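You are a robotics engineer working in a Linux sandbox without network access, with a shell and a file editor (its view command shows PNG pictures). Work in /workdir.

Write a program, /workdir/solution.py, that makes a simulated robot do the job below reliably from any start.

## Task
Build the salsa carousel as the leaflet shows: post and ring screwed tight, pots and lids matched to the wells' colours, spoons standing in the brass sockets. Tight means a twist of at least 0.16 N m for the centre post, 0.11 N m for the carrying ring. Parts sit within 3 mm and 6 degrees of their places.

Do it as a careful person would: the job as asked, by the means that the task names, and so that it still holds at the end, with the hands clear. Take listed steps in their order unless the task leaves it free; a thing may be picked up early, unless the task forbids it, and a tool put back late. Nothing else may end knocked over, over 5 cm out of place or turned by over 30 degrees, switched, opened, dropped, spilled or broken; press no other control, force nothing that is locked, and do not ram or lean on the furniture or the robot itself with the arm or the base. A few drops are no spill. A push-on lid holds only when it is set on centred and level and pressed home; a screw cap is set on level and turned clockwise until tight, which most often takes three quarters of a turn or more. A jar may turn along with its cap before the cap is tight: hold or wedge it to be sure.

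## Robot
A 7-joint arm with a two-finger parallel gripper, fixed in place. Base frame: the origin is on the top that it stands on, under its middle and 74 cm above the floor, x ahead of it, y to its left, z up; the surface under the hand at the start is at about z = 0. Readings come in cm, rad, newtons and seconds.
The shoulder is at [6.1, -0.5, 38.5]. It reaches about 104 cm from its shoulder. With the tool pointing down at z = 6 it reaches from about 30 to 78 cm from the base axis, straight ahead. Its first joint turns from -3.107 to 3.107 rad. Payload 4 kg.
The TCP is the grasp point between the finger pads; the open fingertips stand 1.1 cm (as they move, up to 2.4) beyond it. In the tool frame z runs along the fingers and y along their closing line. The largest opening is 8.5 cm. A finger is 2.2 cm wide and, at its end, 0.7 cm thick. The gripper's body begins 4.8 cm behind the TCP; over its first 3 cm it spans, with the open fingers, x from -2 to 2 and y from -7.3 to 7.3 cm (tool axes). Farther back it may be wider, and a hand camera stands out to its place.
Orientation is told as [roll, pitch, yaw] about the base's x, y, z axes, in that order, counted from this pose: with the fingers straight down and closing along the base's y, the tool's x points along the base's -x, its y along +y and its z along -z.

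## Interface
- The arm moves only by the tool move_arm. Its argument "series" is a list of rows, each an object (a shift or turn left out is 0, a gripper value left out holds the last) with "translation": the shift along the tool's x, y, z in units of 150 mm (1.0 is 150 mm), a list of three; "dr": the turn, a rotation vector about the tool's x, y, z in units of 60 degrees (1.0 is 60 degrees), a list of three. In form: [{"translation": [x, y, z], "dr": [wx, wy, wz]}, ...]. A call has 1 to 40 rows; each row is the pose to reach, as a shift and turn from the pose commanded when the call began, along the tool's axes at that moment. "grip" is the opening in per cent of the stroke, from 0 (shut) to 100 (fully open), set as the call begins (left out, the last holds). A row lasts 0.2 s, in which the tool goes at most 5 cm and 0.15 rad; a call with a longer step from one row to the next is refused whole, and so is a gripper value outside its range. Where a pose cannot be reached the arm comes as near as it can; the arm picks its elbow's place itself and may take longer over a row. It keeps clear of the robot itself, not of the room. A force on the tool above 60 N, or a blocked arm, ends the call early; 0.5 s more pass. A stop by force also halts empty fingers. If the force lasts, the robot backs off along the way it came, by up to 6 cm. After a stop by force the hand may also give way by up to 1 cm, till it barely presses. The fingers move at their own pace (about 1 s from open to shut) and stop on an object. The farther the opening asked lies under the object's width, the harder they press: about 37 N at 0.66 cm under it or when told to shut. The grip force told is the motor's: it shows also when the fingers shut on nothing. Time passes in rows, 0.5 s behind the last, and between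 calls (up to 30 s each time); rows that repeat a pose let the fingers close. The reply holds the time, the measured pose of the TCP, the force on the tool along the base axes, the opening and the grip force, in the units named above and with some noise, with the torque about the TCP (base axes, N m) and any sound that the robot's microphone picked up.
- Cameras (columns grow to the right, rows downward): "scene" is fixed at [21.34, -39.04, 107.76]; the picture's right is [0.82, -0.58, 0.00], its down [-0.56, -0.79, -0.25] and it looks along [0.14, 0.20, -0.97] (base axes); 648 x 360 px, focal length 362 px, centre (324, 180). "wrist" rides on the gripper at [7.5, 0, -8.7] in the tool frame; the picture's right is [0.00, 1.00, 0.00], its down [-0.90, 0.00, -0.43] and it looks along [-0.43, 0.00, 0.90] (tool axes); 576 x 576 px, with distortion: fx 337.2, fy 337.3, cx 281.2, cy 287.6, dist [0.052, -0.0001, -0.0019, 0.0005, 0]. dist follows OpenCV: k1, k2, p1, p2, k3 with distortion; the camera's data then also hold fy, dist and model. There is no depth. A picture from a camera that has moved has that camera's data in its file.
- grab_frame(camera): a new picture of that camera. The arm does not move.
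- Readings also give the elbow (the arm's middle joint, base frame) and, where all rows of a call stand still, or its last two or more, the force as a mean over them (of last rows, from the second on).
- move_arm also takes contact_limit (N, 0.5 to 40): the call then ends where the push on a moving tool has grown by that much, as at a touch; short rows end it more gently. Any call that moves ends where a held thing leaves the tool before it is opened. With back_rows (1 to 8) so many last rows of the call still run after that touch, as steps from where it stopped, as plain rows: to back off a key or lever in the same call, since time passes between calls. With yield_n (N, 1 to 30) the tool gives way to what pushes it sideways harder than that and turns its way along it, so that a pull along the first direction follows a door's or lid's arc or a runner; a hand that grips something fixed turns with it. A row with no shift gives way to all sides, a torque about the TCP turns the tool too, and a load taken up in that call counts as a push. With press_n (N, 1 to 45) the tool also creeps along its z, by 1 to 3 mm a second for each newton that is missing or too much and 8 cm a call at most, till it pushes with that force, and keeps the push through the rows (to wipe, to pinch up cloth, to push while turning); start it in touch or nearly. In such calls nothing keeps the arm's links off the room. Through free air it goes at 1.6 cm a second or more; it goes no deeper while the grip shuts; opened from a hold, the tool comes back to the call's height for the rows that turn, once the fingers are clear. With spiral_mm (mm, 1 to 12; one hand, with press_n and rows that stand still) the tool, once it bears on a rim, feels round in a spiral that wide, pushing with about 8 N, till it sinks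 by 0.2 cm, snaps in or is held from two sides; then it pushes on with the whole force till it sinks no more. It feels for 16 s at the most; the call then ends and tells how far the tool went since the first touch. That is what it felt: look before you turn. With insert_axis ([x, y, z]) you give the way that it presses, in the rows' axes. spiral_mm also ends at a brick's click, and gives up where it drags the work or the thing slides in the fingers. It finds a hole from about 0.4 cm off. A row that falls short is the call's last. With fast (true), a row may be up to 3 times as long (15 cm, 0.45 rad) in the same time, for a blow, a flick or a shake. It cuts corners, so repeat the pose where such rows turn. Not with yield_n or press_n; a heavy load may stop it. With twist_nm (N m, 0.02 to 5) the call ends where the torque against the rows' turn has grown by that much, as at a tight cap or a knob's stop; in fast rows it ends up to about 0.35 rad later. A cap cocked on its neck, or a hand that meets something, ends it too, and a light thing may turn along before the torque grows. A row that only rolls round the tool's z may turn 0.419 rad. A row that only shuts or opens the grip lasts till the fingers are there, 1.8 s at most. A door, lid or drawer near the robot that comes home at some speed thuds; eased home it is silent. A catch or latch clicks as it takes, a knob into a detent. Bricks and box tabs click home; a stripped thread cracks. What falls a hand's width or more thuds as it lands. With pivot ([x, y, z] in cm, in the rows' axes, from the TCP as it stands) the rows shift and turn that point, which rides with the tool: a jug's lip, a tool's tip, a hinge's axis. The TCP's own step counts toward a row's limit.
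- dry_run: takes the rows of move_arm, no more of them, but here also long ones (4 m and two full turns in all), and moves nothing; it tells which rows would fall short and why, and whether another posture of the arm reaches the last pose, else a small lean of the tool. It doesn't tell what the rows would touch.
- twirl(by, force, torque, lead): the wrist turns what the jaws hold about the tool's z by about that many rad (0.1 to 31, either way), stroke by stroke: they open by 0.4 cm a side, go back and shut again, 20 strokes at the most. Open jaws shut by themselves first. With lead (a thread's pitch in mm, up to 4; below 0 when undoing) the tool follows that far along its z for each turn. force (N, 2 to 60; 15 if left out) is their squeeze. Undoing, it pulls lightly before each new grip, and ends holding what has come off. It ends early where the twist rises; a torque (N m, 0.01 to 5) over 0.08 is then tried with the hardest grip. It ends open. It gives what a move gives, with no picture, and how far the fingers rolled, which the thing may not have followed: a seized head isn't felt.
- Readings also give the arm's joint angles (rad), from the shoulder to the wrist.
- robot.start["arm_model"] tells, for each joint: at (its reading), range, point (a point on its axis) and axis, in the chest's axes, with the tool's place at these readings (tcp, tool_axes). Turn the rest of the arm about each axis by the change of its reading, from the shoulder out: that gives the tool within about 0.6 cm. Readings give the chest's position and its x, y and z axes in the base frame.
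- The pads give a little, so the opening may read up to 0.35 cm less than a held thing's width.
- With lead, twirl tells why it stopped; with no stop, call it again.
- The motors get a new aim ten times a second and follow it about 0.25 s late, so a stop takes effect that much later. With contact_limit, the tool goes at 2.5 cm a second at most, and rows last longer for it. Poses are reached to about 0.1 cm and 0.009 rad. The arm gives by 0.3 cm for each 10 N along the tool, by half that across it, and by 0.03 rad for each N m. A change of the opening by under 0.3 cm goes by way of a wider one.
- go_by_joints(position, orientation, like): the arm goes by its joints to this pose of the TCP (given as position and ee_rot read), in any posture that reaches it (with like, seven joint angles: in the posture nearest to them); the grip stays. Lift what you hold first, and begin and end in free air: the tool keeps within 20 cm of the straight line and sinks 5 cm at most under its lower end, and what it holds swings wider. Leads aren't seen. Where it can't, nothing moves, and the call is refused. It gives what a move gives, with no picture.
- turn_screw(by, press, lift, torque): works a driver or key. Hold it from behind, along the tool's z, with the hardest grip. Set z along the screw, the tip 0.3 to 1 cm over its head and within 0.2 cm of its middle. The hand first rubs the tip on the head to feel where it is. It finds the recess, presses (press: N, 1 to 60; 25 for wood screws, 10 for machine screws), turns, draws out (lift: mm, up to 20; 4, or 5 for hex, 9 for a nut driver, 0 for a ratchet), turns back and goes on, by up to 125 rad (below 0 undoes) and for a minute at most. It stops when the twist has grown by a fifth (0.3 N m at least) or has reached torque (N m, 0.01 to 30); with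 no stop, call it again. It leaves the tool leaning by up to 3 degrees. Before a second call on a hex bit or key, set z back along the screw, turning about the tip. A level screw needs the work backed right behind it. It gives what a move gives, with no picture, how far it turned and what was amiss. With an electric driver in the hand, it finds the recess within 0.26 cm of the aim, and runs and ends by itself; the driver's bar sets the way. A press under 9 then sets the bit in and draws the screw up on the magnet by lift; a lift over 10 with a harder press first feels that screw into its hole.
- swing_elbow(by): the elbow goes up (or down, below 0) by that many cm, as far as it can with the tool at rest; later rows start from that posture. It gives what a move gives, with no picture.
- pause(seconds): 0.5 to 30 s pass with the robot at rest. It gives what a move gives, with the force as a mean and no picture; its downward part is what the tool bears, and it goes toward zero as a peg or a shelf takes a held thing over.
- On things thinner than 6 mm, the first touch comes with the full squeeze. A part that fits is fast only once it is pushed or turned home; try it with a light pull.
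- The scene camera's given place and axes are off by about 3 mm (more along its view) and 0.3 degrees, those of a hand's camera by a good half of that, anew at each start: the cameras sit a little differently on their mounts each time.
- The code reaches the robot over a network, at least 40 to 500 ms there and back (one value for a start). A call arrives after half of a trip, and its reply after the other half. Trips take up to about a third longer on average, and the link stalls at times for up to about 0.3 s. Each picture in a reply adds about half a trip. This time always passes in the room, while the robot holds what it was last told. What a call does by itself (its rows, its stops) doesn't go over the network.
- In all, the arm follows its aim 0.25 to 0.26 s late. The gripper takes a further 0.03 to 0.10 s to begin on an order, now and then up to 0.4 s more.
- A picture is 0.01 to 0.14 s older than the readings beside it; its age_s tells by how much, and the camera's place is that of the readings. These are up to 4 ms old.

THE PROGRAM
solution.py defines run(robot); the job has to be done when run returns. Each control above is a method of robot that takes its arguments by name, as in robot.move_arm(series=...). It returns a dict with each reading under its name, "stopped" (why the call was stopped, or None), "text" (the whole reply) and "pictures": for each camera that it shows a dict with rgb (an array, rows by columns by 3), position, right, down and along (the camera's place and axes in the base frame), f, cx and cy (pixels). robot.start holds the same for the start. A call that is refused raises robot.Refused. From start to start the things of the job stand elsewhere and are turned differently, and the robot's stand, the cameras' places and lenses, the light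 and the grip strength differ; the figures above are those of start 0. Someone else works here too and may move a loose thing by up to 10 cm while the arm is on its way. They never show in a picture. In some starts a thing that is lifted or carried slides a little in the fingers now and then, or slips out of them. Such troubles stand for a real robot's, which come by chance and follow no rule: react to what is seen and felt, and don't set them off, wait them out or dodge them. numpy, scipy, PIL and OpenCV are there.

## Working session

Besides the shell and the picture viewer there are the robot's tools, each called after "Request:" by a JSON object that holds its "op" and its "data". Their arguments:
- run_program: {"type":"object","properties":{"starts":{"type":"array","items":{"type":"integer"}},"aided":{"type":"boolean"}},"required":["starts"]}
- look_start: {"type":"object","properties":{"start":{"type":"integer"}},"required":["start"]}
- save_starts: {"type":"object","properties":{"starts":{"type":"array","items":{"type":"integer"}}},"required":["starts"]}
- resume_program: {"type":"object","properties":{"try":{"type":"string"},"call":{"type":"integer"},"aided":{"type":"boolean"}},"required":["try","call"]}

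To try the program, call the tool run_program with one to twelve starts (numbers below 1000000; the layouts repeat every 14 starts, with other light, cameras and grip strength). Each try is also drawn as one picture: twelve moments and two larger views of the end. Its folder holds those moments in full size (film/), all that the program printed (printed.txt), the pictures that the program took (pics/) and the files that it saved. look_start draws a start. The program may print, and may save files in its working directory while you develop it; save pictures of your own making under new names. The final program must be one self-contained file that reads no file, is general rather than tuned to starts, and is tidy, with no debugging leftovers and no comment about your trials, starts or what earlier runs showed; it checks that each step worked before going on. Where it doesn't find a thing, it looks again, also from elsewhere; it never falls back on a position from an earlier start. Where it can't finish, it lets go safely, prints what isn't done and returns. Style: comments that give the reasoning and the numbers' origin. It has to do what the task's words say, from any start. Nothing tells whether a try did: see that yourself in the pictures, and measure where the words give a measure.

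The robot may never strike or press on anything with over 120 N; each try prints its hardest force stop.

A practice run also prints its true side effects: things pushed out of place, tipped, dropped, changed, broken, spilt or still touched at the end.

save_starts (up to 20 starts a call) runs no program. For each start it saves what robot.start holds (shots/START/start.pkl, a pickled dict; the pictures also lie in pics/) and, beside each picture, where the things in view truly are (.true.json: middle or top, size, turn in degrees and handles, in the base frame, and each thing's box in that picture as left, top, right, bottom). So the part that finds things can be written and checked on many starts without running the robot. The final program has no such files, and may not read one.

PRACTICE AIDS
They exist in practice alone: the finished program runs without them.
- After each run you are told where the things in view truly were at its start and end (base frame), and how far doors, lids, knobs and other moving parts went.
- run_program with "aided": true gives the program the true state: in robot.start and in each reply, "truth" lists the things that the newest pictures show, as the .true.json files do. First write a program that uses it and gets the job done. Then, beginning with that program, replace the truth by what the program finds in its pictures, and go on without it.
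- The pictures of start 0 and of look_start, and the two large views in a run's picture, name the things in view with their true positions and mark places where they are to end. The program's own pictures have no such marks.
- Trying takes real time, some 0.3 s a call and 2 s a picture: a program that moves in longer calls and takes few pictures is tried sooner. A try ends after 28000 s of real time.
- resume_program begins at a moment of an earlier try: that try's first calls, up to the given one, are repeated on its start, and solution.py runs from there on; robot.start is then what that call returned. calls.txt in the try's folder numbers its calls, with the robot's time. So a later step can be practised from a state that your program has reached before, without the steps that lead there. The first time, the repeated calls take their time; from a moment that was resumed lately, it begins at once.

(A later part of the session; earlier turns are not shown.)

```bash
cd /workdir; cat src/k_handling.py
```

```text
# ---------------------------------------------------------------- taking things and setting them down

PADS = Pose((0, 0, 1.2))  # the middle of the shut fingers' pads, in the tool's axes
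LEAN = 1.15               # the most that the hand may lean; the wrist is then still 13 cm over the TCP
PITCHES = np.linspace(-0.8, 0.8, 11)


class Seat(collections.namedtuple('Seat', 'base offset')):
    @property
    def pose(self):
        return self.base.pose * self.offset

    def spun(self):
        return [Seat(self.base, self.offset * spin(k * 2 * PI / ROUND)) for k in range(ROUND)]


def way_out(part):
    """The shift that takes a part from under the robot's plate, so far that it can rise past it."""
    out = flat(part.pose.p - np.clip(part.pose.p, PLATE.middle - PLATE.half, PLATE.middle + PLATE.half))
    return unit(out) * max(part.radius + 2.0 - np.linalg.norm(out), 0)


class Handling(World):

    def merit(self, room, tool, width):
        """How good a pose of the hand is: room round the fingers first, then ease for the arm. Below 0 it is bad."""
        gap, slack = room.gap(tool(self.hand(width))), ease(tool)
        if tool.tilt < PI - FAR_LEAN:  # it arrives upright, and takes up its lean on the spot
            lean = swing(tool.R[:, 2])
            slack = min(slack, *(ease(Pose(tool.p + 9 * UP, rot(-k / 4 * lean) @ tool.R)) + 0.5 for k in range(5)))
        return min(gap, 1.5) + 3 * min(gap, 0) + 0.1 * min(slack, 4) + 5 * min(slack, 0)

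    def best_seat(self, room, part, seats, grip):
        def worth(seat):
            tool = seat.pose * grip
            # With the camera on the outer side, the seat stays in view below the part.
            outward = flat(tool.p - self.foot.pose.p) @ tool.R[:, 0] / 6 if seat.base.rides_on(self.foot) else 0
            # A screw is set on with the wrist wound back.
            return (self.merit(room, tool, part.girth + 1.0) + 0.4 * outward
                    - 0.03 * abs(wrist_angles(tool)[1] - (5.3 if part.torque else PI)))

        return best((worth(seat), seat) for seat in seats)

    def top_grips(self, part, seats):
        """The grips from above, in the part's axes, each with how well it suits the taking and one of the seats."""
        room = self.room(part)
        for grip in part.grips:
            tools = [part.pose * turn * grip for turn in part.spins()]
            take, tool = best((self.merit(room, tool, part.girth + 1.8) - 0.02 * abs(wrist_angles(tool)[1] - PI), tool)
                              for tool in tools)
            if take > -1.5:
                give = self.best_seat(room, part, seats, grip)[0]
                yield min(take, give) + 0.3 * (take + give) - (PI - grip.tilt), part.pose.inv() * tool, part.girth

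    def righting(self, part, grip, girth):
        """The lean of the hand that sets the part upright, or from its head on its side; None if there is none."""
        slant = np.arctan2(-grip.R[2, 0], -grip.R[2, 2])  # the part's tilt under an upright hand
        for lean in np.clip(-slant, -LEAN, LEAN) * np.linspace(1, 0.5, 16):
            tool = Pose(R=hand_axes(0, lean))
            stood = tool * grip.inv()
            if tool(self.hand(girth))[:, 2].min() > stood(part.skin)[:, 2].min() + 0.3 * abs(lean):
                return tool if stood.tilt < part.steady or part.pose.tilt > 2.7 and stood.tilt < 1.75 else None
        return None

    def side_grips(self, part, pose, room):
        """The grips from all round that the hand can come straight down to, each with its use and its width.

        One that is square across the part and leans toward its top can right it. Others, of no use, only move it.
        """
        own, skin, axis = Room(pose(part.skin)), pose(part.skin), pose.R[:, 2]
        for (rank, height), turn, pitch in itertools.product(enumerate(part.waists), range(16), PITCHES):
            waist = Pose(pose(height * UP), hand_axes(heading(axis) + turn * PI / 8, pitch))
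            x, y, z = waist.inv()(skin).T
            across = y[(np.abs(x) < 1.1) & (z < 1.2)]
            girth, skew = np.ptp(across), abs(axis @ waist.R[:, 1])
            # The fingertips go 1.2 cm past the waist, as far as what lies below lets them.
            tool = waist * Pose((0, across.min() + girth / 2, 1.2 - fingertip(girth)))
            tips = self.hand(girth)[self.hand(girth)[:, 2] > fingertip(girth) - 0.1]
            tool += max(room.rise(tool(tips), 0.25) + 0.15, 0) * UP
            fits = girth < STROKE - 1.4 and own.rise(tool(self.hand(girth + 1.4)), 0.25) < 0
            if fits and tool(tips)[:, 2].min() < waist.p[2] - 0.1:
                grip = pose.inv() * tool
                lean = skew < 0.1 and self.righting(part, grip, girth)
                use = 6 - 3 * min((lean * grip.inv()).tilt, 0.8) + lean.tilt - PI if lean else -3 * skew
                yield use - 0.5 * rank - 0.5 * abs(pitch), grip, girth

    def judged(self, room, pose, grips):
        """Those of the side grips that the hand has room for, each with its worth."""
        for use, grip, girth in grips:
            merit = self.merit(room, pose * grip, girth + 1.2)
            if merit > -1.5:
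                yield use + merit + 10 * min(merit - 0.4, 0), grip, girth

    def stays(self, part):
        """Measures the part in a new picture; tells whether it is about as it was thought to be."""
        before = part.pose
        self.confirm(part, [self.look()])
        return part.pose.distance(before) < 0.8 and part.pose.angle(before) < 0.4

    def approach(self, part, grip, back):
        """Brings the open fingers round the part, coming in against back; tells whether the grip still suits it."""
        arm = self.arm
        self.go(part.pose * grip + 7 * back)
        if not self.stays(part):
            return False
        arm.line(part.pose * grip + 3.5 * back)
        arm.line(part.pose * grip, contact_limit=4)
        if arm.pose.distance(part.pose * grip) > 0.5:
            part.lose()
            raise Trouble('the fingers met something')
        # Things get moved while the arm is on its way, so the last word is a picture from between the fingers.
        if not self.stays(part):
            arm.shift(7 * back)
            return False
        arm.settle(part.pose * grip)
        return True

    def take(self, part, seats=()):
        """Grips a part from above, so that it can go into one of the seats; or else in any way, to put it down."""
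        arm = self.arm
        for _ in range(3):
            room = self.room(part)
            grips = list(self.top_grips(part, seats) if seats
                         else self.judged(room, part.pose, self.side_grips(part, part.pose, room)))
            if not grips:
                part.lose()
                raise Trouble('there is no room for the hand')
            _, grip, girth = best(grips)
            arm.grip(girth + (1.8 if seats else 1.2))
            if self.approach(part, grip, -part.pose.R @ grip.R[:, 2] if seats else UP):
                break
        else:
            raise Trouble('it keeps changing its place')
        arm.grip(0)
        if not (girth - 0.35 if seats else 0.3) < arm.width < girth + 0.35:
            part.lose()
            raise Trouble('the fingers did not close on it as they should')
        # The pads centre and align the part across themselves; along them the hand's small miss stays in the grip.
        miss = arm.pose.inv() * part.pose * grip
        part.base, part.offset = arm, Pose(miss.p * (1, 0, 1), rot(rotvec(miss.R) * (0, 1, 0))) * grip.inv()
        arm.load, arm.load_width = part, arm.width

    def lift(self, part):
        self.arm.shift((3.2 if part in self.spoons else 0.8) * UP, step=1.0)
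        out = way_out(part)
        if out.any() and not self.arm.shift(out, contact_limit=8):
            raise Trouble('it does not come out from under the plate')

    def measure_held(self, part, view, doubt=False):
        """Finds how the part sits in the fingers; tells whether it has slid along the pads or swung between them."""
        views, before = [view.from_hand()], part.offset

        def worth(found):
            return found.support - 1 / np.sqrt(found.count + 1)  # few edges are easily matched by chance

        def slid(x, z, pitch):
            start = PADS * Pose((x, 0, z), rot([0, pitch, 0])) * PADS.inv() * before
            return fit(views, part.bodies, start, (0.5, 0.12, 0.6, 0, 0.12, 0), PADS)

        # One view tells depth poorly, so a wide search has to be clearly better than the grip as it was made.
        found = fit(views, part.bodies, before, (0.08, 0.08, 0.08, 0, 0.012, 0), PADS)
        if found.support < 0.75 and part is self.turntable:  # the hub's facets twist it as the fingers shut
            before = max(found, fit_any_turn(views, part, before, ()), key=worth).pose
            found = fit(views, part.bodies, before, (0.08, 0.08, 0.08, 0, 0.012, 0), PADS)
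        if found.support < 0.7 or doubt:
            wide = slid(0, 0, 0)
            if wide.support < 0.75:
                starts = itertools.product((0, -0.8, 0.8), (0, 1, 2, 3), (0, -0.22, 0.22, -0.44, 0.44))
                wide = max(itertools.starmap(slid, starts), key=worth)
            if worth(wide) > worth(found) + (0.03 if doubt else 0.1):
                found = wide
        part.offset = found.pose if found.support > 0.5 else before
        return part.offset.distance(before) > 0.35 or part.offset.angle(before) > 0.05

    def set_in(self, part, seats):
        """Carries the held part over the handiest of the seats, lines it up by sight, and lowers it in."""
        arm, doubt = self.arm, False
        seat = self.best_seat(self.room(), part, seats, part.offset.inv())[1]

        def tool(height):
            return seat.pose * part.offset.inv() + (part.travel + height) * UP

        for _ in range(5):
            view = self.look(tool(part.depth + 3))
            slid = self.measure_held(part, view, doubt)
            if slid and part.torque:
                raise Trouble('it has slid in the fingers')  # it has to turn about the hand's own axis
            if part is not self.turntable:  # that one hides the foot
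                self.confirm(seat.base, [view])
            if slid and (arm.aim.distance(tool(part.depth + 3)) > 0.8 or arm.aim.angle(tool(0)) > 0.1):
                seat = self.best_seat(self.room(), part, seats, part.offset.inv())[1]
                continue
            if arm.line(tool(part.depth + 0.5), contact_limit=5):
                arm.settle(tool(part.depth + 0.5))
                if self.lower(part, tool(0).p[2]):
                    return seat
            arm.shift((tool(part.depth + 3).p[2] - arm.aim.p[2]) * UP, step=1.0)
            if doubt:
                break
            doubt = True
        raise Trouble('it does not go into its seat')

    def lower(self, part, home):
        """Lowers till touch, and feels for the opening if that is on a rim; tells whether the hand got to home."""
        arm = self.arm
        for attempt in range(4):
            if arm.shift((home - 0.7 - arm.aim.p[2]) * UP, step=0.5, contact_limit=5, touching=True):
                return False
            high = arm.pose.p[2] - home
            if high < min(part.depth / 2, 0.45) or high > part.depth + 0.4 or attempt == 3:
                break
            arm.rows([arm.aim] * 2, press_n=8, spiral_mm=3, insert_axis=(-UP @ arm.aim.R).tolist())
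            arm.aim = arm.pose
        return -0.5 < high < part.depth / 2

    def back_off(self):
        self.arm.grip(self.arm.width + 1.0)
        self.arm.line(backed(self.arm.aim, 6))

    def let_go(self, part, pose, base=None):
        self.arm.load = None
        part.put(pose, base)
        self.back_off()

    def clear_spots(self, room, part):
        """A choice of the places on the table that are least crowded, and off where the turntable is to be."""
        places = np.array([place for place in grid(BASE_AXIS, 66, 1.0) if self.overhang(place) < -2])
        footprint = np.vstack([circle(r, 0, 36) for r in np.linspace(0.5, part.size, 8)])
        crowd = np.sum(room.tops[1.5][room.cells(places[:, None] + footprint)] > 0, 1)
        if self.foot.pose and part is not self.turntable:
            crowd += np.linalg.norm(places - self.foot.pose.p, axis=1) < self.turntable.radius + part.size + 2
            crowd += (places - self.foot.pose.p) @ self.leaflet.pose.R[:, 0] < -8  # the plate and mast are there
        return thinned(places[crowd == crowd.min()], 60)

    def spoon_holes(self):
        """The empty sockets and holes of the block."""
        seats = [Seat(self.turntable, upright(*socket[:2], 1.4)) for socket in SOCKETS]
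        seats += [Seat(self.block, upright(*hole[:2], 0.6)) for hole in HOLES]
        taken = [spoon.pose for spoon in self.spoons if spoon.pose and spoon is not self.arm.load]
        return [seat for seat in seats if seat.base.pose and all(seat.pose.distance(pose) > 1.5 for pose in taken)]

    def stances(self, room, part, attitude):
        """Where the hand can set the part down at this attitude, each with a worth that takes in the next grip."""
        rest = attitude * part.offset
        drop = -flat(rest(part.middle)) - rest(part.skin)[:, 2].min() * UP
        grips = [(0, part.grips[0], part.girth + 0.6)]
        if rest.tilt > part.steady + 0.05:
            grips = sorted(self.side_grips(part, rest + drop, Room(np.zeros((1, 3)))), key=lambda grip: -grip[0])[:6]
        for spot, turn in itertools.product(self.clear_spots(room, part), range(16)):
            tool = upright(*spot, turn * PI / 8) * (attitude + drop)
            now = min(self.merit(room, pose, self.arm.width + 1.0) for pose in (tool + 0.5 * UP, backed(tool, 6)))
            later = [worth for worth, _, _ in self.judged(room, tool * part.offset, grips if now > 0 else ())]
            yield 3 * now + max(later, default=-20) - max(grips[0][0], 0) - 0.03 * tool.distance(self.arm.aim), tool

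    def put_down(self, part):
        """Sets the held part down: upright if the hand can lean that far, else so that a next grip can right it."""
        arm = self.arm
        self.measure_held(part, self.look())
        room, grip = self.room(), part.offset.inv()
        righted = self.righting(part, grip, arm.width)
        if righted and part in self.spoons:  # it would hardly stand by itself
            seats, righted = [seat for hole in self.spoon_holes() for seat in hole.spun()], None
            if self.best_seat(room, part, seats, grip)[0] > 0:
                seat = self.set_in(part, seats)
                return self.let_go(part, seat.pose, seat.base)
        options = list(self.stances(room, part, Pose(R=arm.aim.R)))
        options += [(worth + 8, tool) for worth, tool in (self.stances(room, part, righted) if righted else ())]
        self.go(best(options)[1] + 3 * UP)
        arm.shift(-4.5 * UP, step=0.5, contact_limit=4, touching=True)
        self.let_go(part, part.pose)
        part.lose()  # it may have rolled or toppled
```

```bash
cd /workdir; cat src/m_job.py src/z_dev.py dev/exp5.py
```

```text
# ---------------------------------------------------------------- building the carousel

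class Job(Handling):

    def __init__(self, robot):
        super().__init__(robot)
        # The leaflet's order, with each part's seat. It shows the spoons with their hollows outward.
        self.seat = {part: Seat(self.foot, upright(0, 0, z))
                     for part, z in ((self.bearing, 1.8), (self.turntable, 2.8), (self.post, 6.5), (self.ring, 15.0))}
        self.seat.update((pot, Seat(self.turntable, upright(*well[:2], 0.8))) for pot, well in zip(self.pots, WELLS))
        self.seat.update((lid, Seat(pot, upright(0, 0, 4.6))) for lid, pot in zip(self.lids, self.pots))
        self.seat.update((spoon, Seat(self.turntable, upright(*socket[:2], 1.4, heading(socket))))
                         for spoon, socket in zip(self.spoons, SOCKETS))
        self.undone = list(self.seat)

    def seats(self, part):
        """The part's seat at the turns that it may take; the turntable at those that leave the rest in easy reach."""
        if part in self.spoons:
            return [self.seat[part]]
        seats = self.seat[part].spun()
        return sorted(seats, key=lambda seat: -self.ease_later(seat.pose))[:4] if part is self.turntable else seats

    def ease_later(self, table):
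        worst = [max(ease(table * Pose(well + 5.5 * UP, hand_axes(heading(well) + PI + turn, -0.2)))
                     for turn in (-0.5, 0, 0.5)) for well in WELLS]
        for spoon, turn in itertools.product(self.spoons, (0, PI)):
            worst.append(max(min(ease(spoon.pose * spin(turn) * grip), ease(table * self.seat[spoon].offset * grip))
                             for grip in spoon.grips[::3]))
        return min(worst)

    # Screwing

    def turn(self, part, angle, **options):
        """Turns the held part about its axis; below 0 is clockwise, which tightens."""
        arm, count = self.arm, int(abs(angle) / 0.13) + 1
        axis = Pose(arm.aim(part.offset.p))
        return arm.rows([axis * spin(angle * (k + 1) / count) * axis.inv() * arm.aim for k in range(count)],
                        touching=True, **options)

    def stroke(self, part):
        """Turns as far as the wrist goes, pressing lightly; tells how far, and whether the part still runs free."""
        before = self.arm.pose
        # Running free takes under 0.05 N m.
        free = self.turn(part, -np.clip(self.arm.joints[6] + 2.5, 0.3, 2.6), press_n=4.5, twist_nm=0.08)
        return self.arm.pose.angle(before), free

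    def wind_back(self, part):
        """Opens, turns the hand back (by half a turn for the flat ring) and grips again on the spindle's axis."""
        arm = self.arm
        arm.grip(2 * part.radius + 1.3)
        arm.raise_elbow()
        turn = 2.5 - arm.joints[6] if part.alike == ROUND else PI
        start = Pose(flat(self.foot.pose.p) + arm.aim.p[2] * UP, hand_axes(arm.aim.yaw + PI))
        arm.settle(start)
        for shares in np.linspace(0, 1, 17)[1:].reshape(2, -1):
            arm.rows([Pose(start.p, rot_z(share * turn) @ start.R) for share in shares])
        arm.settle(Pose(start.p, rot_z(turn) @ start.R))
        arm.grip(0)
        part.offset = Pose(part.offset.p * UP, part.offset.R)

    def tighten(self, part):
        """Turns on in small steps till the twist is 30 % over the task's; tells whether it came tight."""
        twists = []
        for _ in range(20):
            self.turn(part, -0.04)
            twists.append(self.arm.twist(4))
            if len(twists) > 1 and np.mean(twists[-2:]) > 1.3 * part.torque:
                return True
            if len(twists) > 4 and np.mean(twists[-2:]) < 0.04:
                return False
        return np.mean(twists[-5:]) > 1.1 * part.torque  # a weak grip slips before that

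    def start_thread(self, part):
        turned, free = self.stroke(part)
        if not free:
            self.turn(part, min(turned + 0.3, 2.9))
            raise Trouble('it went on crooked')

    def screw(self, part):
        """Screws the held part down and tight. Both threads take about four turns."""
        free = True
        for _ in range(30):
            if self.arm.joints[6] < -1.7:
                self.wind_back(part)
            if free:
                free = self.stroke(part)[1]
            elif self.tighten(part):
                return
            else:
                free = True
        raise Trouble('it does not come tight')

    # Checking

    def misfit(self, part, pose):
        """How far a pose is from the part's seat, as a share of the 3 mm and 6 degrees that the task allows."""
        off = self.seat[part].pose.inv() * pose
        gauge = np.minimum(part.middle, 3.5)  # a spoon may lean in its socket, so it is judged lower down
        turn = off.angle(Pose()) if part in self.spoons else off.tilt
        return max(np.linalg.norm(off(gauge) - gauge) / 0.3, turn / np.radians(6))

    def seated(self, part, views):
        others = self.others(part)
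        pose = fit_any_turn(views, part, part.pose, others).pose if part in self.spoons else part.pose
        found = fit_freely(views, part, pose, others)
        if len(views) > 1:
            # Seen from all round, a part that does sit high or tilted fits some 0.2 worse if it is taken as level.
            resting = self.fit_resting(views, part, pose)
            found = resting if resting.support > found.support - 0.08 else found
        return found.support > 0.6 and self.misfit(part, found.pose) < 1

    def verify(self, part):
        """Checks a part that has just been let go; one view tells depth poorly, so in doubt from all round."""
        views = [self.look()]
        self.confirm(self.foot, views)
        if not self.seated(part, views):
            views = self.look_round(part.pose(part.middle), max(24, part.pose.p[2] + 14))
            self.confirm(self.foot, views)
            if not self.seated(part, views):
                part.lose()
                raise Trouble('it is not in its seat')

    def inspect(self):
        """A last look from all round. The bearing and the pots are covered now, but they set their covers' places."""
        views = self.look_round(self.foot.pose.p + 9 * UP, 27)
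        self.confirm(self.foot, views)
        self.undone = [part for part in self.seat
                       if part not in [self.bearing] + self.pots and not self.seated(part, views)]
        for part in reversed(self.undone):
            part.lose()

    # The steps

    def find_lost(self):
        for part in self.kit:
            if part.offset is None:
                # A part that sits down in a seat rests on nothing that the search knows of.
                kind = next((kind for kind in (self.pots, self.lids) if part in kind), [part])
                seats = self.spoon_holes() if part in self.spoons else [self.seat[k] for k in kind if k in self.seat]
                guesses = [seat.pose * spin(turn) for seat in seats if seat.base.pose for turn in (0, PI / 2)]
                self.locate(part, guesses + [part.last] * bool(part.last))

    def set_aside(self, part):
        self.take(part)
        self.lift(part)
        self.put_down(part)
        self.find_lost()

    def make_way(self):
        """Moves aside what stands where the turntable is drawn out to, or where it is to end."""
        for part in self.small:
            places = self.foot.pose.p, self.turntable.pose.p + way_out(self.turntable)
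            apart = min(np.linalg.norm(flat(part.pose.p - place)) for place in places)
            if part.base is None and apart < self.turntable.radius + part.radius + 0.3:
                self.set_aside(part)

    def in_seat(self, part):
        """It may have dropped into its seat, or have been left there. What is on its thread must not be lifted."""
        return self.misfit(part, part.pose) < (3 if part.torque else 1)

    def stand_up(self, part):
        """Moves and rights a part till it can be gripped from above."""
        for _ in range(5):
            if self.in_seat(part) or not part.fallen and any(self.top_grips(part, self.seats(part))):
                return
            self.set_aside(part)
        raise Trouble('it does not stay upright')

    def fit_part(self, part):
        if part is self.turntable:
            self.make_way()
        else:
            self.stand_up(part)
        seat, there = self.seat[part], self.in_seat(part)
        if part.torque or not there:
            self.take(part, self.seats(part))
        if not there:
            self.lift(part)
            self.set_in(part, self.seats(part))
            if part.torque:
                self.start_thread(part)
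        try:
            if part.torque:
                self.screw(part)
        finally:
            if part.pose:
                turn = 0 if part in self.spoons else part.pose.yaw - seat.pose.yaw
                self.let_go(part, seat.pose * spin(turn), seat.base)
        self.verify(part)

    def recover(self):
        """Frees the hand, finds what has got lost, and makes sure of the carousel's place."""
        if self.arm.load:
            self.find_lost()  # first, so that nothing is put down on it
            self.put_down(self.arm.load)
        else:
            self.back_off()
        self.find_lost()
        self.confirm(self.foot, [self.look(self.viewpoint(self.foot.pose.p, 24, self.arm.joints[6] + PI))])

    def persist(self, name, action):
        setbacks = 0
        while setbacks < 10:
            try:
                if setbacks:
                    self.recover()
                self.find_lost()
                return action()
            except Trouble as trouble:
                print('%s: %s' % (name, trouble))
                setbacks += 5 if isinstance(trouble, Missing) else 1
        raise Trouble('giving up on the ' + name)

    def build(self):
        self.survey()
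        for _ in range(3):
            while self.undone:
                self.persist(self.undone[0].name, lambda: self.fit_part(self.undone[0]))
                del self.undone[0]
            self.persist('last check', self.inspect)
            if not self.undone:
                return

    def stand_clear(self):
        try:
            if self.arm.load:
                self.put_down(self.arm.load)
        except Trouble:
            self.arm.shift(-self.arm.aim.p[2] * UP, step=0.5, contact_limit=4, touching=True)
            self.arm.load = None
        self.back_off()
        self.arm.rise_to(30)


def run(robot):
    job = Job(robot)
    for action in job.build, job.stand_clear:
        try:
            action()
        except Trouble as trouble:
            print(trouble)
    print('Not done: ' + ', '.join(part.name for part in job.undone) if job.undone else 'The carousel is built.')

# ======== development harness (not in the final program)
import pickle, time, traceback
_log=open('log.txt','w'); _views=[]; _S=dict(n=0,truth=None,job=None,tag='')
def _p(*a): print(*a,file=_log,flush=True)
def _r(x,n=2): return str(np.round(np.asarray(x,float),n).tolist()).replace(' ','')
class _Robot:
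    def __init__(s,r): s._r=r; s.start=r.start; s.Refused=r.Refused
    def __getattr__(s,name):
        f=getattr(s._r,name)
        def g(**kw):
            o=f(**kw); _S['n']+=1
            if name=='grab_frame':
                _S['truth']=o.get('truth'); a=_S['job'].arm; p=dict(o['pictures']['wrist'])
                p['rgb']=cv2.imencode('.png',p['rgb'])[1]
                _views.append((f"{_S['n']}_{_S['tag']}",p,dict({k:v for k,v in a.reply.items() if k not in('pictures','text','arm_model')},truth=_S['truth'],mount=a.mount.copy())))
                _p('  c',_S['n'],'look'); return o
            opts={k:(round(v,1) if isinstance(v,float) else v) for k,v in kw.items() if k!='series'}
            std=('stopped in','mean force','clock','position','ee_rot','ft_force','wrist_torque','gripper_width','grasp_force','joint a','elbow','joints allow','chest')
            ex=' | '.join(l for l in o['text'].split('\n') if not l.startswith(std))
            _p('  c',_S['n'],name[:5],len(kw.get('series',())),opts or '',_r(o['position']),_r(o['ee_rot']),'F',_r(o.get('mean force',o['ft_force']),1),'T',o['wrist_torque'][2],'w',o['gripper_width'],'j',_r(o['joint angles'][2:3]+o['joint angles'][4:],1),'t',o['clock'],('STOP '+o['stopped'][11:110]) if o['stopped'] else '',ex[:200])
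            return o
        return g
print=lambda *a,_o=print,**k:(_p('PRINT',*a),_o(*a)) if 'file' not in k else _o(*a,**k)
_KEY={'foot':'carousel foot','leaflet':'salsa carousel leaflet'}
def _err(part):
    if not _S['truth'] or not part.pose: return ''
    key=_KEY.get(part.name) or ('salsa pot' if part.name.endswith('pot') else 'pot lid' if part.name.endswith('lid') else 'salsa spoon' if part.name[-1].isdigit() else part.name)
    mid=part.pose((0,0,5.4 if key=='salsa spoon' else part.skin[:,2].max()/2))
    T=[t for t in _S['truth'] if t['name']==key]
    if not T: return 'unseen'
    t=min(T,key=lambda t:np.linalg.norm(t['centre']-mid)); e=mid-t['centre']
    y='' if part.alike==ROUND else ' yaw %.1f'%np.degrees(wrap((part.pose.yaw-np.radians(t['yaw'])-{'turntable':PI/2,'salsa spoon':-PI/2}.get(key,0))*part.alike)/part.alike)
    return f"err {_r(e)}{y} tilt {np.degrees(part.pose.tilt):.1f}/{t['tilt']}"+(' BIG' if np.abs(e[:2]).max()>0.25 else '')
_fit=fit; _fits=[]
def fit(*a,**k):
    r=_fit(*a,**k); _fits.append(r); return r
def _fs():
    s=' '.join('%.2f/%d'%(r.support,r.count) for r in (_fits if len(_fits)<4 else [_fits[0],max(_fits,key=lambda r:r.support),_fits[-1]]))+(' (%d fits)'%len(_fits) if len(_fits)>3 else ''); _fits.clear(); return s
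def _wrap(cls,name,after=False):
    f=getattr(cls,name)
    def g(self,*a,**k):
        part=a[0] if a and isinstance(a[0],Part) else None
        if not after:
            _p(name.upper(),part.name if part else ''); _S['tag']=name+'_'+(part.name.replace(' ','') if part else '')
        else: _fits.clear()
        try: r=f(self,*a,**k)
        except Trouble as e:
            if after: _p('  !!',name,repr(e),_fs())
            raise
        if after:
            if name=='confirm' and (part is self.foot or part.rides_on(self.foot) and part not in self.spoons) and self.mounted(): part=self.turntable
            x=''
            if name=='seated': x='misfit %.2f off %s'%(self.misfit(part,_fits[-1].pose),_r((part.pose.inv()*_fits[-1].pose)(part.middle)-part.middle))
            if name=='search': x='worth %.2f'%r[0]+(' at %s tilt %.0f'%(_r(r[1](part.middle)),np.degrees(r[1].tilt)) if r[1] else '')
            _p(' ',name,part.name if part else '',r if isinstance(r,(bool,np.bool_)) else '',_fs(),x,_r(part.pose.p) if part and part.pose else '',_err(part) if part else '',
                     'hand '+_r(part.offset.p)+_r(part.offset.R[:,2],3) if part and part.base is self.arm else '', _r(self.arm.mount,4) if name=='calibrate' else '')
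        return r
    setattr(cls,name,g)
for _n in ('survey','take','lift','set_in','screw','tighten','let_go','locate','verify','put_down','recover','inspect','stand_clear'): _wrap(Job,_n)
for _n in ('confirm','measure_held','find','calibrate','seated','search','locate'): _wrap(Job,_n,True)
_init=Job.__init__
def _i(self,robot): _S['job']=self; _init(self,robot)
Job.__init__=_i
_run=run
def run(robot):
    t=time.time()
    try: globals().get('_experiment',_run)(_Robot(robot))
    except Exception: traceback.print_exc(); _p(traceback.format_exc())
    finally:
        pickle.dump(_views,open('views.pkl','wb')); print('calls',_S['n'],'pics',len(_views),'real %.0f cpu %.0f'%(time.time()-t,time.process_time()))

_FEET={0:(36.0,-5.9),1:(29.5,24.9),2:(31.6,23.9),4:(30.2,26.6),5:(29.0,24.6),6:(30.5,23.6),8:(29.4,23.8),9:(29.5,24.7),10:(32.1,27.4),11:(29.2,25.2),12:(29.7,26.2),13:(27.9,27.9)}
_PLAN={0:'A',1:'A',2:'B',4:'A',5:'A',6:'B',8:'A',9:'B',10:'C',11:'C',12:'C',13:'C'}
_SEED=2
def _truth_of(part):
    key='salsa pot' if part.name.endswith('pot') else 'pot lid' if part.name.endswith('lid') else 'salsa spoon' if part.name[-1].isdigit() else part.name
    return [(t['centre'],t['tilt']) for t in _S['truth'] or [] if t['name']==key]
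def _arm_drops(job,pending,rng):
    rows0=Arm.rows; follow0=Arm.follow
    def follow(self,path):
        part=self.load
        if not(part and part.name in pending and _S['tag'].startswith('set_in') and len(path)>5): return follow0(self,path)
        tilt=pending.pop(part.name)
        poses=[p for leg in legs([self.aim]+path,3.5) for p in leg]; far=rng.uniform(0,8)
        k=int(np.clip(sum(np.linalg.norm(flat(p.p-poses[0].p))<far for p in poses),1,len(poses)-1))
        for a in range(0,k,20): rows0(self,poses[a:min(a+20,k)])
        more=poses[k:k+2]
        if tilt:
            room=job.room(); O=[]
            for w in rng.uniform(0,2*PI,30):
                T=Pose(self.aim.p,rot(tilt*level(w))@self.aim.R)
                O.append((min(ease(T),1)+min(room.gap(T(job.hand(self.width+1.2))),1)+min(room.gap(T(part.offset(part.skin))),0.5),T))
            w,T=best(O)
            if w>1: back=self.aim; self.line(T); more=[self.aim]
        _p('DROP',part.name,'at',_r(part.pose.p),'row',k,'of',len(poses),'tilt %.2f'%part.pose.tilt); self.load=None
        rows0(self,more,grip=float(min(100,100*(self.width+1.2)/STROKE)))
        self.call('pause',seconds=0.6); self.shift(4*UP); self.line(Pose(self.aim.p,poses[k].R)); self.grip(0); self.load=part; self.check_load()
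        _p('DROP FAILED'); raise Trouble('emulated')
    Arm.follow=follow
    loc=Job.locate
    def locate(self,part,g):
        try: return loc(self,part,g)
        finally: _p('  TRUTH',part.name,_truth_of(part))
    Job.locate=locate
def _loosen(job,part):
    job.take(part,job.seats(part)); out=[]
    for k in range(12):
        job.turn(part,0.03); out.append(job.arm.twist(4))
    _p('LOOSEN',part.name,_r(out)); print('loosen',part.name,_r(out))
    job.let_go(part,job.seat[part].pose*spin(part.pose.yaw-job.seat[part].pose.yaw),job.foot)
    job.persist(part.name,lambda:job.fit_part(part))
def _experiment(robot):
    c=[t for t in robot.start['truth'] if t['name']=='carousel foot'][0]['centre']
    lay=min(_FEET,key=lambda k:np.hypot(_FEET[k][0]-c[0],_FEET[k][1]-c[1])); plan=_PLAN[lay]
    job=Job(robot); rng=np.random.default_rng(100*_SEED+lay); print('plan',plan)
    drops={'A':{job.post:0.3,job.ring:0.6},'B':{job.pots[lay%3]:0.9,job.pots[(lay+1)%3]:0.9,job.lids[lay%3]:1.0},'C':{job.spoons[lay%3]:0,job.spoons[(lay+1)%3]:0}}[plan]
    _arm_drops(job,{p.name:t for p,t in drops.items()},rng)
    try:
        if plan=='A':
            job.survey()
            for part in list(job.seat)[:4]: job.persist(part.name,lambda:job.fit_part(part))
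            _loosen(job,job.ring)
        else: job.build()
        print('done',[p.name for p in job.undone] if plan!='A' else '')
    except Trouble as t: print(t)
    job.stand_clear()
```

```bash
cd /workdir; cat dev/st.py dev/lg.sh dev/t14.py dev/t15.py dev/sub.py; grep -n "DROP\|PRINT\|TRUTH" runs/020_start54/log.txt runs/020_start41/log.txt | cut -c1-220
```

```text
from dv import *
KEY=lambda p:{'foot':'carousel foot','leaflet':'salsa carousel leaflet'}.get(p.name) or ('salsa pot' if p.name.endswith('pot') else 'pot lid' if p.name.endswith('lid') else 'salsa spoon' if p.name[-1].isdigit() else p.name)
class Fake:
    Refused=RuntimeError
    def __init__(s): s.start=pickle.load(open('/workdir/shots/0/start.pkl','rb'))
def pose_of(part,t):
    mid=np.array([0,0,5.4]) if KEY(part)=='salsa spoon' else part.middle
    return upright(*(t['centre']-mid),np.radians(t['yaw'])+{'turntable':PI/2,'salsa spoon':-PI/2}.get(KEY(part),0))
def surveyed(run,V=None):
    V=V or load(run,only=lambda n:'survey' in n or 'take_bear' in n)
    job=Job(Fake()); sv=[v for n,v in V.items() if 'survey' in n]
    mount=[v for n,v in V.items() if 'survey' not in n][0].mount
    for v in sv: v.mount=mount
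    job.tint=table_tint(sv[:4])
    for v in V.values(): v.paints=paint_map(v,job.tint)
    for p in [job.leaflet]+job.laid_out: assert job.find(p,sv),p.name
    job.bench=cv2.convexHull(np.float32(np.vstack([[0,0]]+[p.pose(p.skin)[:,:2] for p in job.laid_out])))
    for spoon,hole in zip(job.spoons,HOLES): spoon.base,spoon.offset=job.block,upright(*hole[:2],0.6,PI/2)
    return job
def state(run,n):
    V=load(run); job=surveyed(run,V)
    for name,v in V.items():
        if int(name.split('_')[0])>n: break
        tag=name.split('_')[-1]
        for t in v.truth or []:
            ps=[p for p in job.kit if KEY(p)==t['name']]
            if not ps: continue
            P=pose_of(ps[0],t); p=min(ps,key=lambda p:p.pose.distance(P))
            if p.pose.distance(P)<0.7 and p is not job.turntable: continue
            if len(ps)>1: p=next((q for q in ps if q.name.replace(' ','')==tag),p)
            p.put(P)
    if job.turntable.pose.distance(job.foot.pose)<3.2: job.turntable.put(job.turntable.pose,job.foot)
    return job,V
def after(V,n,k=4): return [v for name,v in V.items() if int(name.split('_')[0])>=n][:k]
def named(job,name): return next(p for p in job.kit if p.name==name)
#!/bin/bash
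# lg.sh run pattern nth before after : raw log round the nth match
f=/workdir/runs/$1/log.txt; n=$(grep -n -E "$2" $f | sed -n ${3}p | cut -d: -f1); sed -n $((n-$4)),$((n+$5))p $f | cut -c1-${6:-210}
from dv import *
# crop views round a point: run, first view number, count, x y z, half size
def crops(run,n0,count,p,h=60,s=2.5):
    V=load(run,only=lambda n:int(n.split('_')[0])>=n0); ims=[]
    for v in list(V.values())[:count]:
        c=np.clip(v.project(np.array(p,float)).astype(int),h,576-h)
        ims.append(draw(v,[],s,(c[0]-h,c[1]-h,c[0]+h,c[1]+h)))
    return np.hstack(ims)
if __name__=='__main__':
    rows=[crops(*eval(a)) for a in sys.argv[1:]]
    w=max(r.shape[1] for r in rows)
    cv2.imwrite('/tmp/a.png',np.vstack([np.pad(r,((0,0),(0,w-r.shape[1]),(0,0))) for r in rows]))
from st import *
import time
for run,n,name,c in (('019_start33',328,'yellow pot',(42.2,22.5)),('019_start33',346,'yellow pot',(45.4,30.4)),('019_start37',None,'yellow pot',(41.2,20.3)),('019_start34',None,'red lid',(25.5,27)),('019_start36',None,'red lid',(48.9,39)),('019_start29',None,'carrying ring',(38.2,29.3))):
    if n is None:
        names=[x[0] for x in pickle.load(open(f'/workdir/runs/{run}/views.pkl','rb'))]
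        n=int(next(x for x in names if 'locate_'+name.replace(' ','') in x).split('_')[0])
    job,V=state(run,n-1); part=named(job,name); part.lose(); t=time.time()
    w,P=job.search(part,after(V,n),np.array(c+(0,)),14,[],0)
    print(run,n,name,'%.2f'%w,P(part.middle).round(2),np.degrees(P.tilt).round(),'%.0fs'%(time.time()-t))
    part.put(P); t=time.time()
    G=sorted(job.side_grips(part),key=lambda g:-g[0])
    print('  grips',len(G),'%.1fs'%(time.time()-t),[(round(g[0],1),round(g[2],1),(P*g[1]).p.round(1).tolist(),round(np.degrees(PI-(P*g[1]).tilt))) for g in G[:3]])
def sub(f,a,b):
    f='/workdir/src/'+f; s=open(f).read(); assert s.count(a)==1,(f,a,s.count(a)); open(f,'w').write(s.replace(a,b))
runs/020_start54/log.txt:1:PRINT plan C
runs/020_start54/log.txt:560:DROP spoon 1 at [44.87,39.4,6.12] row 5 of 24 tilt 0.12
runs/020_start54/log.txt:567:PRINT spoon 1: it slipped out of the fingers
runs/020_start54/log.txt:584:  TRUTH spoon 1 [([45.7, 31.2, 0.5], 90), ([55.9, 37.9, 6.0], 0), ([61.9, 38.0, 6.0], 0)]
runs/020_start54/log.txt:639:PRINT spoon 1: the spoon 1 is not where it was
runs/020_start54/log.txt:655:  TRUTH spoon 1 [([51.3, 36.7, 7.3], 23), ([55.6, 37.7, 6.0], 0), ([61.6, 37.9, 6.0], 0)]
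runs/020_start54/log.txt:660:PRINT spoon 1: there is no room for the hand
runs/020_start54/log.txt:725:  TRUTH spoon 1 [([51.3, 36.7, 7.3], 23), ([55.6, 37.7, 6.0], 0), ([61.6, 37.9, 6.0], 0)]
runs/020_start54/log.txt:726:PRINT spoon 1: the spoon 1 is not to be seen
runs/020_start54/log.txt:793:  TRUTH spoon 1 [([51.3, 36.7, 7.3], 23), ([55.6, 37.7, 6.0], 0), ([61.6, 37.9, 6.0], 0)]
runs/020_start54/log.txt:794:PRINT spoon 1: the spoon 1 is not to be seen
runs/020_start54/log.txt:795:PRINT giving up on the spoon 1
runs/020_start54/log.txt:800:PRINT calls 602 pics 127 real 5546 cpu 3321
runs/020_start41/log.txt:1:PRINT plan C
runs/020_start41/log.txt:602:PRINT spoon 2: it keeps changing its place
runs/020_start41/log.txt:625:DROP spoon 2 at [49.44,35.08,5.98] row 3 of 20 tilt 0.00
runs/020_start41/log.txt:632:PRINT spoon 2: it slipped out of the fingers
runs/020_start41/log.txt:649:  TRUTH spoon 2 [([25.9, 35.1, 9.6], 0), ([51.4, 28.3, 0.5], 90), ([60.4, 38.9, 6.0], 0)]
runs/020_start41/log.txt:700:PRINT spoon 2: the spoon 2 is not where it was
runs/020_start41/log.txt:717:  TRUTH spoon 2 [([25.9, 35.1, 9.6], 0), ([57.0, 39.9, 3.5], 90), ([59.8, 39.0, 6.0], 0)]
runs/020_start41/log.txt:761:  TRUTH spoon 2 [([25.9, 35.1, 9.6], 0), ([53.9, 28.1, 0.5], 90), ([59.8, 39.0, 6.0], 0)]
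runs/020_start41/log.txt:845:DROP spoon 3 at [53.64,36.36,6.0] row 3 of 11 tilt 0.02
runs/020_start41/log.txt:852:PRINT spoon 3: it slipped out of the fingers
runs/020_start41/log.txt:869:  TRUTH spoon 3 [([25.9, 35.1, 9.6], 0), ([22.8, 22.7, 9.6], 0), ([52.8, 28.8, 0.5], 90)]
runs/020_start41/log.txt:919:PRINT spoon 3: the spoon block is not where it was
runs/020_start41/log.txt:982:  TRUTH spoon block [([53.0, 38.1, 1.8], 90)]
runs/020_start41/log.txt:983:PRINT spoon 3: the spoon block is not to be seen
runs/020_start41/log.txt:1046:  TRUTH spoon block [([53.0, 38.1, 1.8], 90)]
runs/020_start41/log.txt:1083:PRINT spoon 3: it does not go into its seat
runs/020_start41/log.txt:1109:  TRUTH spoon 3 [([25.9, 35.1, 9.6], 0), ([22.8, 22.7, 9.6], 0), ([65.6, 16.5, 0.5], 90)]
runs/020_start41/log.txt:1228:PRINT done []
runs/020_start41/log.txt:1232:PRINT calls 898 pics 197 real 3652 cpu 686
```

```bash
cd /workdir; sed -n 567,660p runs/020_start54/log.txt | cut -c1-190 | grep -v "^  c [0-9]* look"
```

```text
PRINT spoon 1: it slipped out of the fingers
RECOVER 
  c 424 move_ 1 {'grip': 11.9} [43.2,38.81,20.52] [0.08,-0.13,-0.53] F [0.1,-0.1,-0.3] T 0.0 w 0.98 j [-0.5,0.6,0.9,1.3] t 735.5  
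  c 425 move_ 3  [42.27,38.73,26.51] [0.08,-0.13,-0.53] F [-0.1,0.4,0.8] T 0.01 w 0.98 j [-0.6,0.6,1.0,1.3] t 736.8  
LOCATE spoon 1
  c 426 move_ 5  [39.98,40.29,25.17] [-0.0,0.0,-0.05] F [0.1,0.3,-0.2] T 0.0 w 0.98 j [-0.7,0.5,1.2,1.8] t 738.7  
  c 427 move_ 1  [39.98,40.26,23.87] [-0.0,0.0,-0.05] F [0.6,-0.1,0.0] T 0.02 w 0.98 j [-0.7,0.6,1.1,1.8] t 739.6  
  c 429 swing 0 {'by': 3.0} [39.96,40.23,23.85] [-0.0,0.0,-0.05] F [0.0,0.6,-0.2] T 0.0 w 0.98 j [-0.3,0.3,1.0,2.0] t 741.9  
  c 430 move_ 13  [42.18,42.74,23.83] [-0.0,0.0,-1.45] F [-0.8,-0.8,-0.3] T 0.0 w 0.98 j [0.0,-0.0,1.1,0.8] t 745.2  
  c 432 move_ 15  [45.05,40.39,23.92] [0.0,-0.0,-3.05] F [0.0,-0.3,0.4] T 0.0 w 0.98 j [0.4,-0.3,1.1,-0.5] t 749.5  
  c 434 move_ 13  [43.23,37.68,23.89] [-0.0,-0.0,1.83] F [0.5,-0.3,0.8] T 0.02 w 0.98 j [0.8,-0.6,1.1,-1.6] t 753.3  
  search spoon 1  0.82/305 0.84/303 0.84/303 (39 fits) worth 0.84 at [45.82,31.07,0.63] tilt 90    
  locate spoon 1    [42.19,35.35,0.58] err [-0.02,0.03,0.13] yaw -89.0 tilt 89.5/90  
  TRUTH spoon 1 [([45.7, 31.2, 0.5], 90), ([55.9, 37.9, 6.0], 0), ([61.9, 38.0, 6.0], 0)]
  c 436 swing 0 {'by': 3.2} [43.2,37.7,23.9] [-0.0,-0.0,1.83] F [0.6,-0.5,0.4] T 0.0 w 0.98 j [0.3,-0.2,1.0,-2.0] t 785.5  
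  c 437 move_ 7  [24.51,30.56,21.85] [0.0,0.4,2.44] F [-0.4,0.4,0.2] T 0.04 w 0.98 j [0.3,0.3,0.8,-2.2] t 787.6  
  confirm turntable  0.91/337  [29.78,26.19,2.8] err [-0.02,-0.01,0.03] yaw -0.5 tilt 0.0/0  
TAKE spoon 1
  c 439 move_ 1 {'grip': 25.4} [24.54,30.59,21.83] [0.0,0.4,2.44] F [-0.1,-0.1,-0.0] T -0.02 w 2.19 j [0.3,0.3,0.8,-2.2] t 790.2  
  c 440 move_ 19  [46.67,30.22,15.16] [0.0,-0.8,2.28] F [-0.5,-0.1,0.0] T -0.01 w 2.19 j [-0.3,-0.5,1.1,-0.8] t 794.8  
  c 441 move_ 2  [46.63,30.16,9.64] [0.0,-0.8,2.28] F [0.0,0.2,0.0] T 0.05 w 2.19 j [-0.3,-0.5,1.1,-0.8] t 795.9  
  confirm spoon 1  0.81/109  [42.36,35.16,0.58] err [0.15,-0.15,0.13] yaw -88.9 tilt 89.5/90  
  c 443 move_ 2  [46.83,29.88,6.12] [0.0,-0.8,2.27] F [-0.8,-0.1,0.2] T 0.04 w 2.19 j [-0.3,-0.5,1.0,-0.7] t 797.5  
  c 444 move_ 2 {'contact_limit': 4} [46.85,29.83,2.67] [0.0,-0.8,2.27] F [0.0,-0.2,-0.5] T -0.01 w 2.19 j [-0.3,-0.5,1.0,-0.7] t 799.6  
  confirm spoon 1  0.63/64  [42.41,35.12,0.58] err [0.19,-0.21,0.13] yaw -89.2 tilt 89.5/90  
  c 446 move_ 1  [46.84,29.84,2.66] [0.0,-0.8,2.27] F [0.0,1.1,0.4] T 0.0 w 2.19 j [-0.3,-0.5,1.0,-0.7] t 800.9  
  c 447 move_ 1  [46.84,29.84,2.66] [0.0,-0.8,2.27] F [0.4,-0.1,-0.1] T -0.01 w 2.19 j [-0.3,-0.5,1.0,-0.7] t 801.8  
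  c 448 move_ 1 {'grip': 0.0} [46.86,29.84,2.53] [0.0,-0.8,2.27] F [-0.3,-0.0,-0.1] T 0.0 w 1.0 j [-0.3,-0.5,1.0,-0.7] t 803.1  
LIFT spoon 1
  c 449 move_ 5  [46.83,29.94,5.73] [0.0,-0.8,2.27] F [-0.1,-0.8,0.4] T -0.02 w 1.0 j [-0.3,-0.5,1.0,-0.7] t 804.8  
PUT_DOWN spoon 1
  measure_held spoon 1 True 0.20/34 0.75/11 0.23/34 (62 fits)  [42.18,35.13,2.53] err [-0.16,-0.12,0.34] yaw -68.0 tilt 73.8/90 hand [-2.44,0.16,7.21][0.469,-0.0,-0.883] 
SET_IN spoon 1
  c 451 move_ 1  [46.79,29.91,8.08] [0.0,-0.8,2.27] F [-0.8,-0.2,0.5] T -0.02 w 1.0 j [-0.3,-0.5,1.1,-0.8] t 807.7  
  c 452 move_ 16  [49.2,38.77,13.71] [0.0,0.49,2.45] F [-0.6,-0.3,-0.1] T 0.02 w 1.0 j [0.5,0.1,0.9,-1.7] t 811.6  
  measure_held spoon 1 True 0.34/11 0.68/12 0.23/60 (62 fits)  [48.96,38.82,5.65] err [-0.7,0.4,-0.41] yaw -31.1 tilt 8.8/16 BIG hand [-3.88,0.12,7.04][0.598,-0.0,-0.802] 
  confirm spoon block  0.67/139  [55.89,37.9,0.0] err [-0.01,0.0,0.0] yaw 0.6 tilt 0.0/0  
  c 454 move_ 1  [49.11,38.77,14.12] [0.0,0.48,2.45] F [-0.8,-0.3,-0.4] T 0.01 w 1.0 j [0.5,0.1,0.9,-1.7] t 814.6  
  c 455 move_ 11  [49.16,38.6,14.03] [0.0,0.64,2.46] F [-0.2,0.5,0.4] T 0.0 w 1.0 j [0.6,0.2,0.9,-1.8] t 817.5  
  measure_held spoon 1 True 0.60/12 0.83/6 0.33/55 (62 fits)  [49.25,38.5,5.66] err [-1.24,1.02,-0.94] yaw -31.3 tilt 0.2/8 BIG hand [-4.88,0.02,6.78][0.596,-0.0,-0.803] 
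  confirm spoon block  0.73/128  [55.92,37.9,0.0] err [0.02,-0.0,0.0] yaw 0.7 tilt 0.0/0  
  c 457 move_ 1  [49.15,38.6,14.34] [0.0,0.64,2.46] F [0.3,0.5,0.0] T 0.01 w 1.0 j [0.6,0.2,0.9,-1.8] t 820.6  
  c 458 move_ 14  [49.73,37.89,14.34] [0.0,0.64,2.72] F [0.8,0.2,0.3] T 0.04 w 1.0 j [0.6,0.2,0.6,-1.7] t 824.1  
  measure_held spoon 1 False 0.65/11 0.75/8 0.29/55 (62 fits)  [49.84,37.78,6.05] err [-1.58,0.6,-0.85] yaw -31.4 tilt 0.3/7 BIG hand [-4.87,0.07,6.73][0.596,-0.0,-0.803] 
  confirm spoon block  0.78/120  [55.89,37.86,0.0] err [-0.01,-0.04,0.0] yaw 0.7 tilt 0.0/0  
  c 460 move_ 2 {'contact_limit': 5} [49.8,37.88,11.9] [0.0,0.64,2.72] F [0.3,0.4,-0.4] T 0.01 w 1.0 j [0.6,0.2,0.6,-1.7] t 827.2  
  c 461 move_ 10 {'contact_limit': 5} [49.91,37.89,10.41] [0.0,0.64,2.72] F [0.0,0.6,0.8] T -0.01 w 1.0 j [0.6,0.2,0.6,-1.7] t 829.1 STOP row 6: the force on the tool changed by as much as w
  c 462 move_ 2 {'press_n': 8, 'spiral_mm': 3, 'insert_axis': [-0.5961604548835083, -6.850252378786012e-07, 0.8028653137560616]} [50.13,37.91,10.07] [-0.0,0.65,2.7] F [0.5,-0.7,7.7] T -0.02 
  c 463 move_ 5 {'contact_limit': 5} [50.17,37.72,9.95] [-0.0,0.65,2.7] F [-0.2,-0.2,0.2] T -0.01 w 0.96 j [0.6,0.2,0.5,-1.7] t 847.8 STOP row 3: the force on the tool changed by as much as 
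  c 464 move_ 2 {'press_n': 8, 'spiral_mm': 3, 'insert_axis': [-0.6035930288279783, 0.0015945840937165445, 0.7972909838019211]} [49.87,37.39,8.72] [-0.01,0.65,2.7] F [1.0,-0.8,6.5] T 0.0 w 0
  c 465 move_ 2 {'contact_limit': 5} [49.92,37.36,8.7] [-0.01,0.65,2.7] F [-0.4,-0.9,1.4] T -0.03 w 0.96 j [0.6,0.2,0.5,-1.7] t 856.9 STOP row 2: the force on the tool changed by as much as 
LET_GO spoon 1
  c 466 move_ 1 {'grip': 23.1} [49.89,37.4,8.71] [-0.01,0.65,2.7] F [0.1,-0.1,-0.2] T 0.02 w 1.98 j [0.6,0.2,0.5,-1.7] t 858.1  
  c 467 move_ 3  [46.57,38.97,13.49] [-0.01,0.65,2.7] F [0.1,-0.5,-0.1] T 0.04 w 1.98 j [0.6,0.2,0.6,-1.7] t 859.4  
TAKE spoon 1
  c 468 move_ 1 {'grip': 30.6} [46.6,38.96,13.44] [-0.01,0.65,2.7] F [0.0,0.0,0.0] T 0.01 w 2.64 j [0.6,0.2,0.6,-1.7] t 860.5  
  c 469 move_ 1  [46.59,38.91,15.14] [-0.01,0.65,2.7] F [0.3,-0.2,1.0] T -0.02 w 2.64 j [0.7,0.2,0.6,-1.7] t 861.5  
  c 470 swing 0 {'by': 3.3} [46.61,38.89,15.1] [-0.01,0.65,2.7] F [-0.6,-0.4,0.5] T 0.02 w 2.64 j [0.2,0.7,0.8,-2.1] t 863.5  
  c 471 move_ 15  [49.99,37.78,18.43] [-0.0,0.0,-2.6] F [0.4,0.0,0.1] T 0.02 w 2.64 j [-0.5,0.5,1.1,-0.5] t 867.2  
  !! confirm Trouble('the spoon 1 is not where it was') 0.87/225 0.87/225 0.25/57 (10 fits)
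PRINT spoon 1: the spoon 1 is not where it was
RECOVER 
  c 473 move_ 1 {'grip': 42.8} [49.91,37.8,18.5] [-0.0,0.0,-2.6] F [0.1,0.1,0.2] T -0.03 w 3.66 j [-0.5,0.5,1.1,-0.5] t 869.0  
  c 474 move_ 3  [49.98,37.81,24.51] [-0.0,0.0,-2.6] F [-0.2,0.3,0.5] T -0.01 w 3.66 j [-0.6,0.4,1.2,-0.5] t 870.5  
LOCATE spoon 1
  c 475 move_ 18  [49.97,34.99,23.94] [0.0,-0.0,1.71] F [0.5,-0.2,-0.2] T -0.02 w 3.66 j [-0.1,0.1,1.1,-2.1] t 875.0  
  c 477 move_ 13  [52.17,37.5,23.82] [0.0,-0.0,3.12] F [-0.3,-0.3,-0.3] T 0.01 w 3.66 j [-0.4,0.3,1.2,-0.9] t 878.8  
  c 479 move_ 15  [49.55,40.16,23.9] [0.0,0.0,-1.57] F [0.3,-0.5,0.5] T -0.01 w 3.66 j [-0.8,0.6,1.3,0.4] t 883.0  
  c 481 swing 0 {'by': 3.8} [49.54,40.2,23.94] [0.0,0.0,-1.57] F [-0.2,0.2,0.7] T -0.03 w 3.66 j [-0.2,0.2,1.2,0.7] t 885.5  
  c 482 move_ 13  [47.02,37.97,23.88] [0.0,-0.0,-0.17] F [-0.2,-0.4,-0.2] T 0.01 w 3.66 j [-0.6,0.5,1.1,1.9] t 888.8  
  search spoon 1  0.67/263 0.69/261 0.67/259 (39 fits) worth 0.67 at [38.73,46.24,0.52] tilt 89    
  locate spoon 1    [33.12,46.12,0.43] err [-12.78,9.53,-6.78] yaw 132.3 tilt 89.1/23 BIG  
  TRUTH spoon 1 [([51.3, 36.7, 7.3], 23), ([55.6, 37.7, 6.0], 0), ([61.6, 37.9, 6.0], 0)]
  c 484 move_ 6  [35.79,23.27,21.98] [0.0,0.4,-0.45] F [-0.5,0.5,-0.2] T -0.01 w 3.66 j [-0.7,0.1,1.0,2.0] t 921.2  
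  confirm turntable  0.89/393  [29.77,26.2,2.8] err [-0.03,0.0,0.03] yaw -0.5 tilt 0.0/0  
TAKE spoon 1
PRINT spoon 1: there is no room for the hand
```

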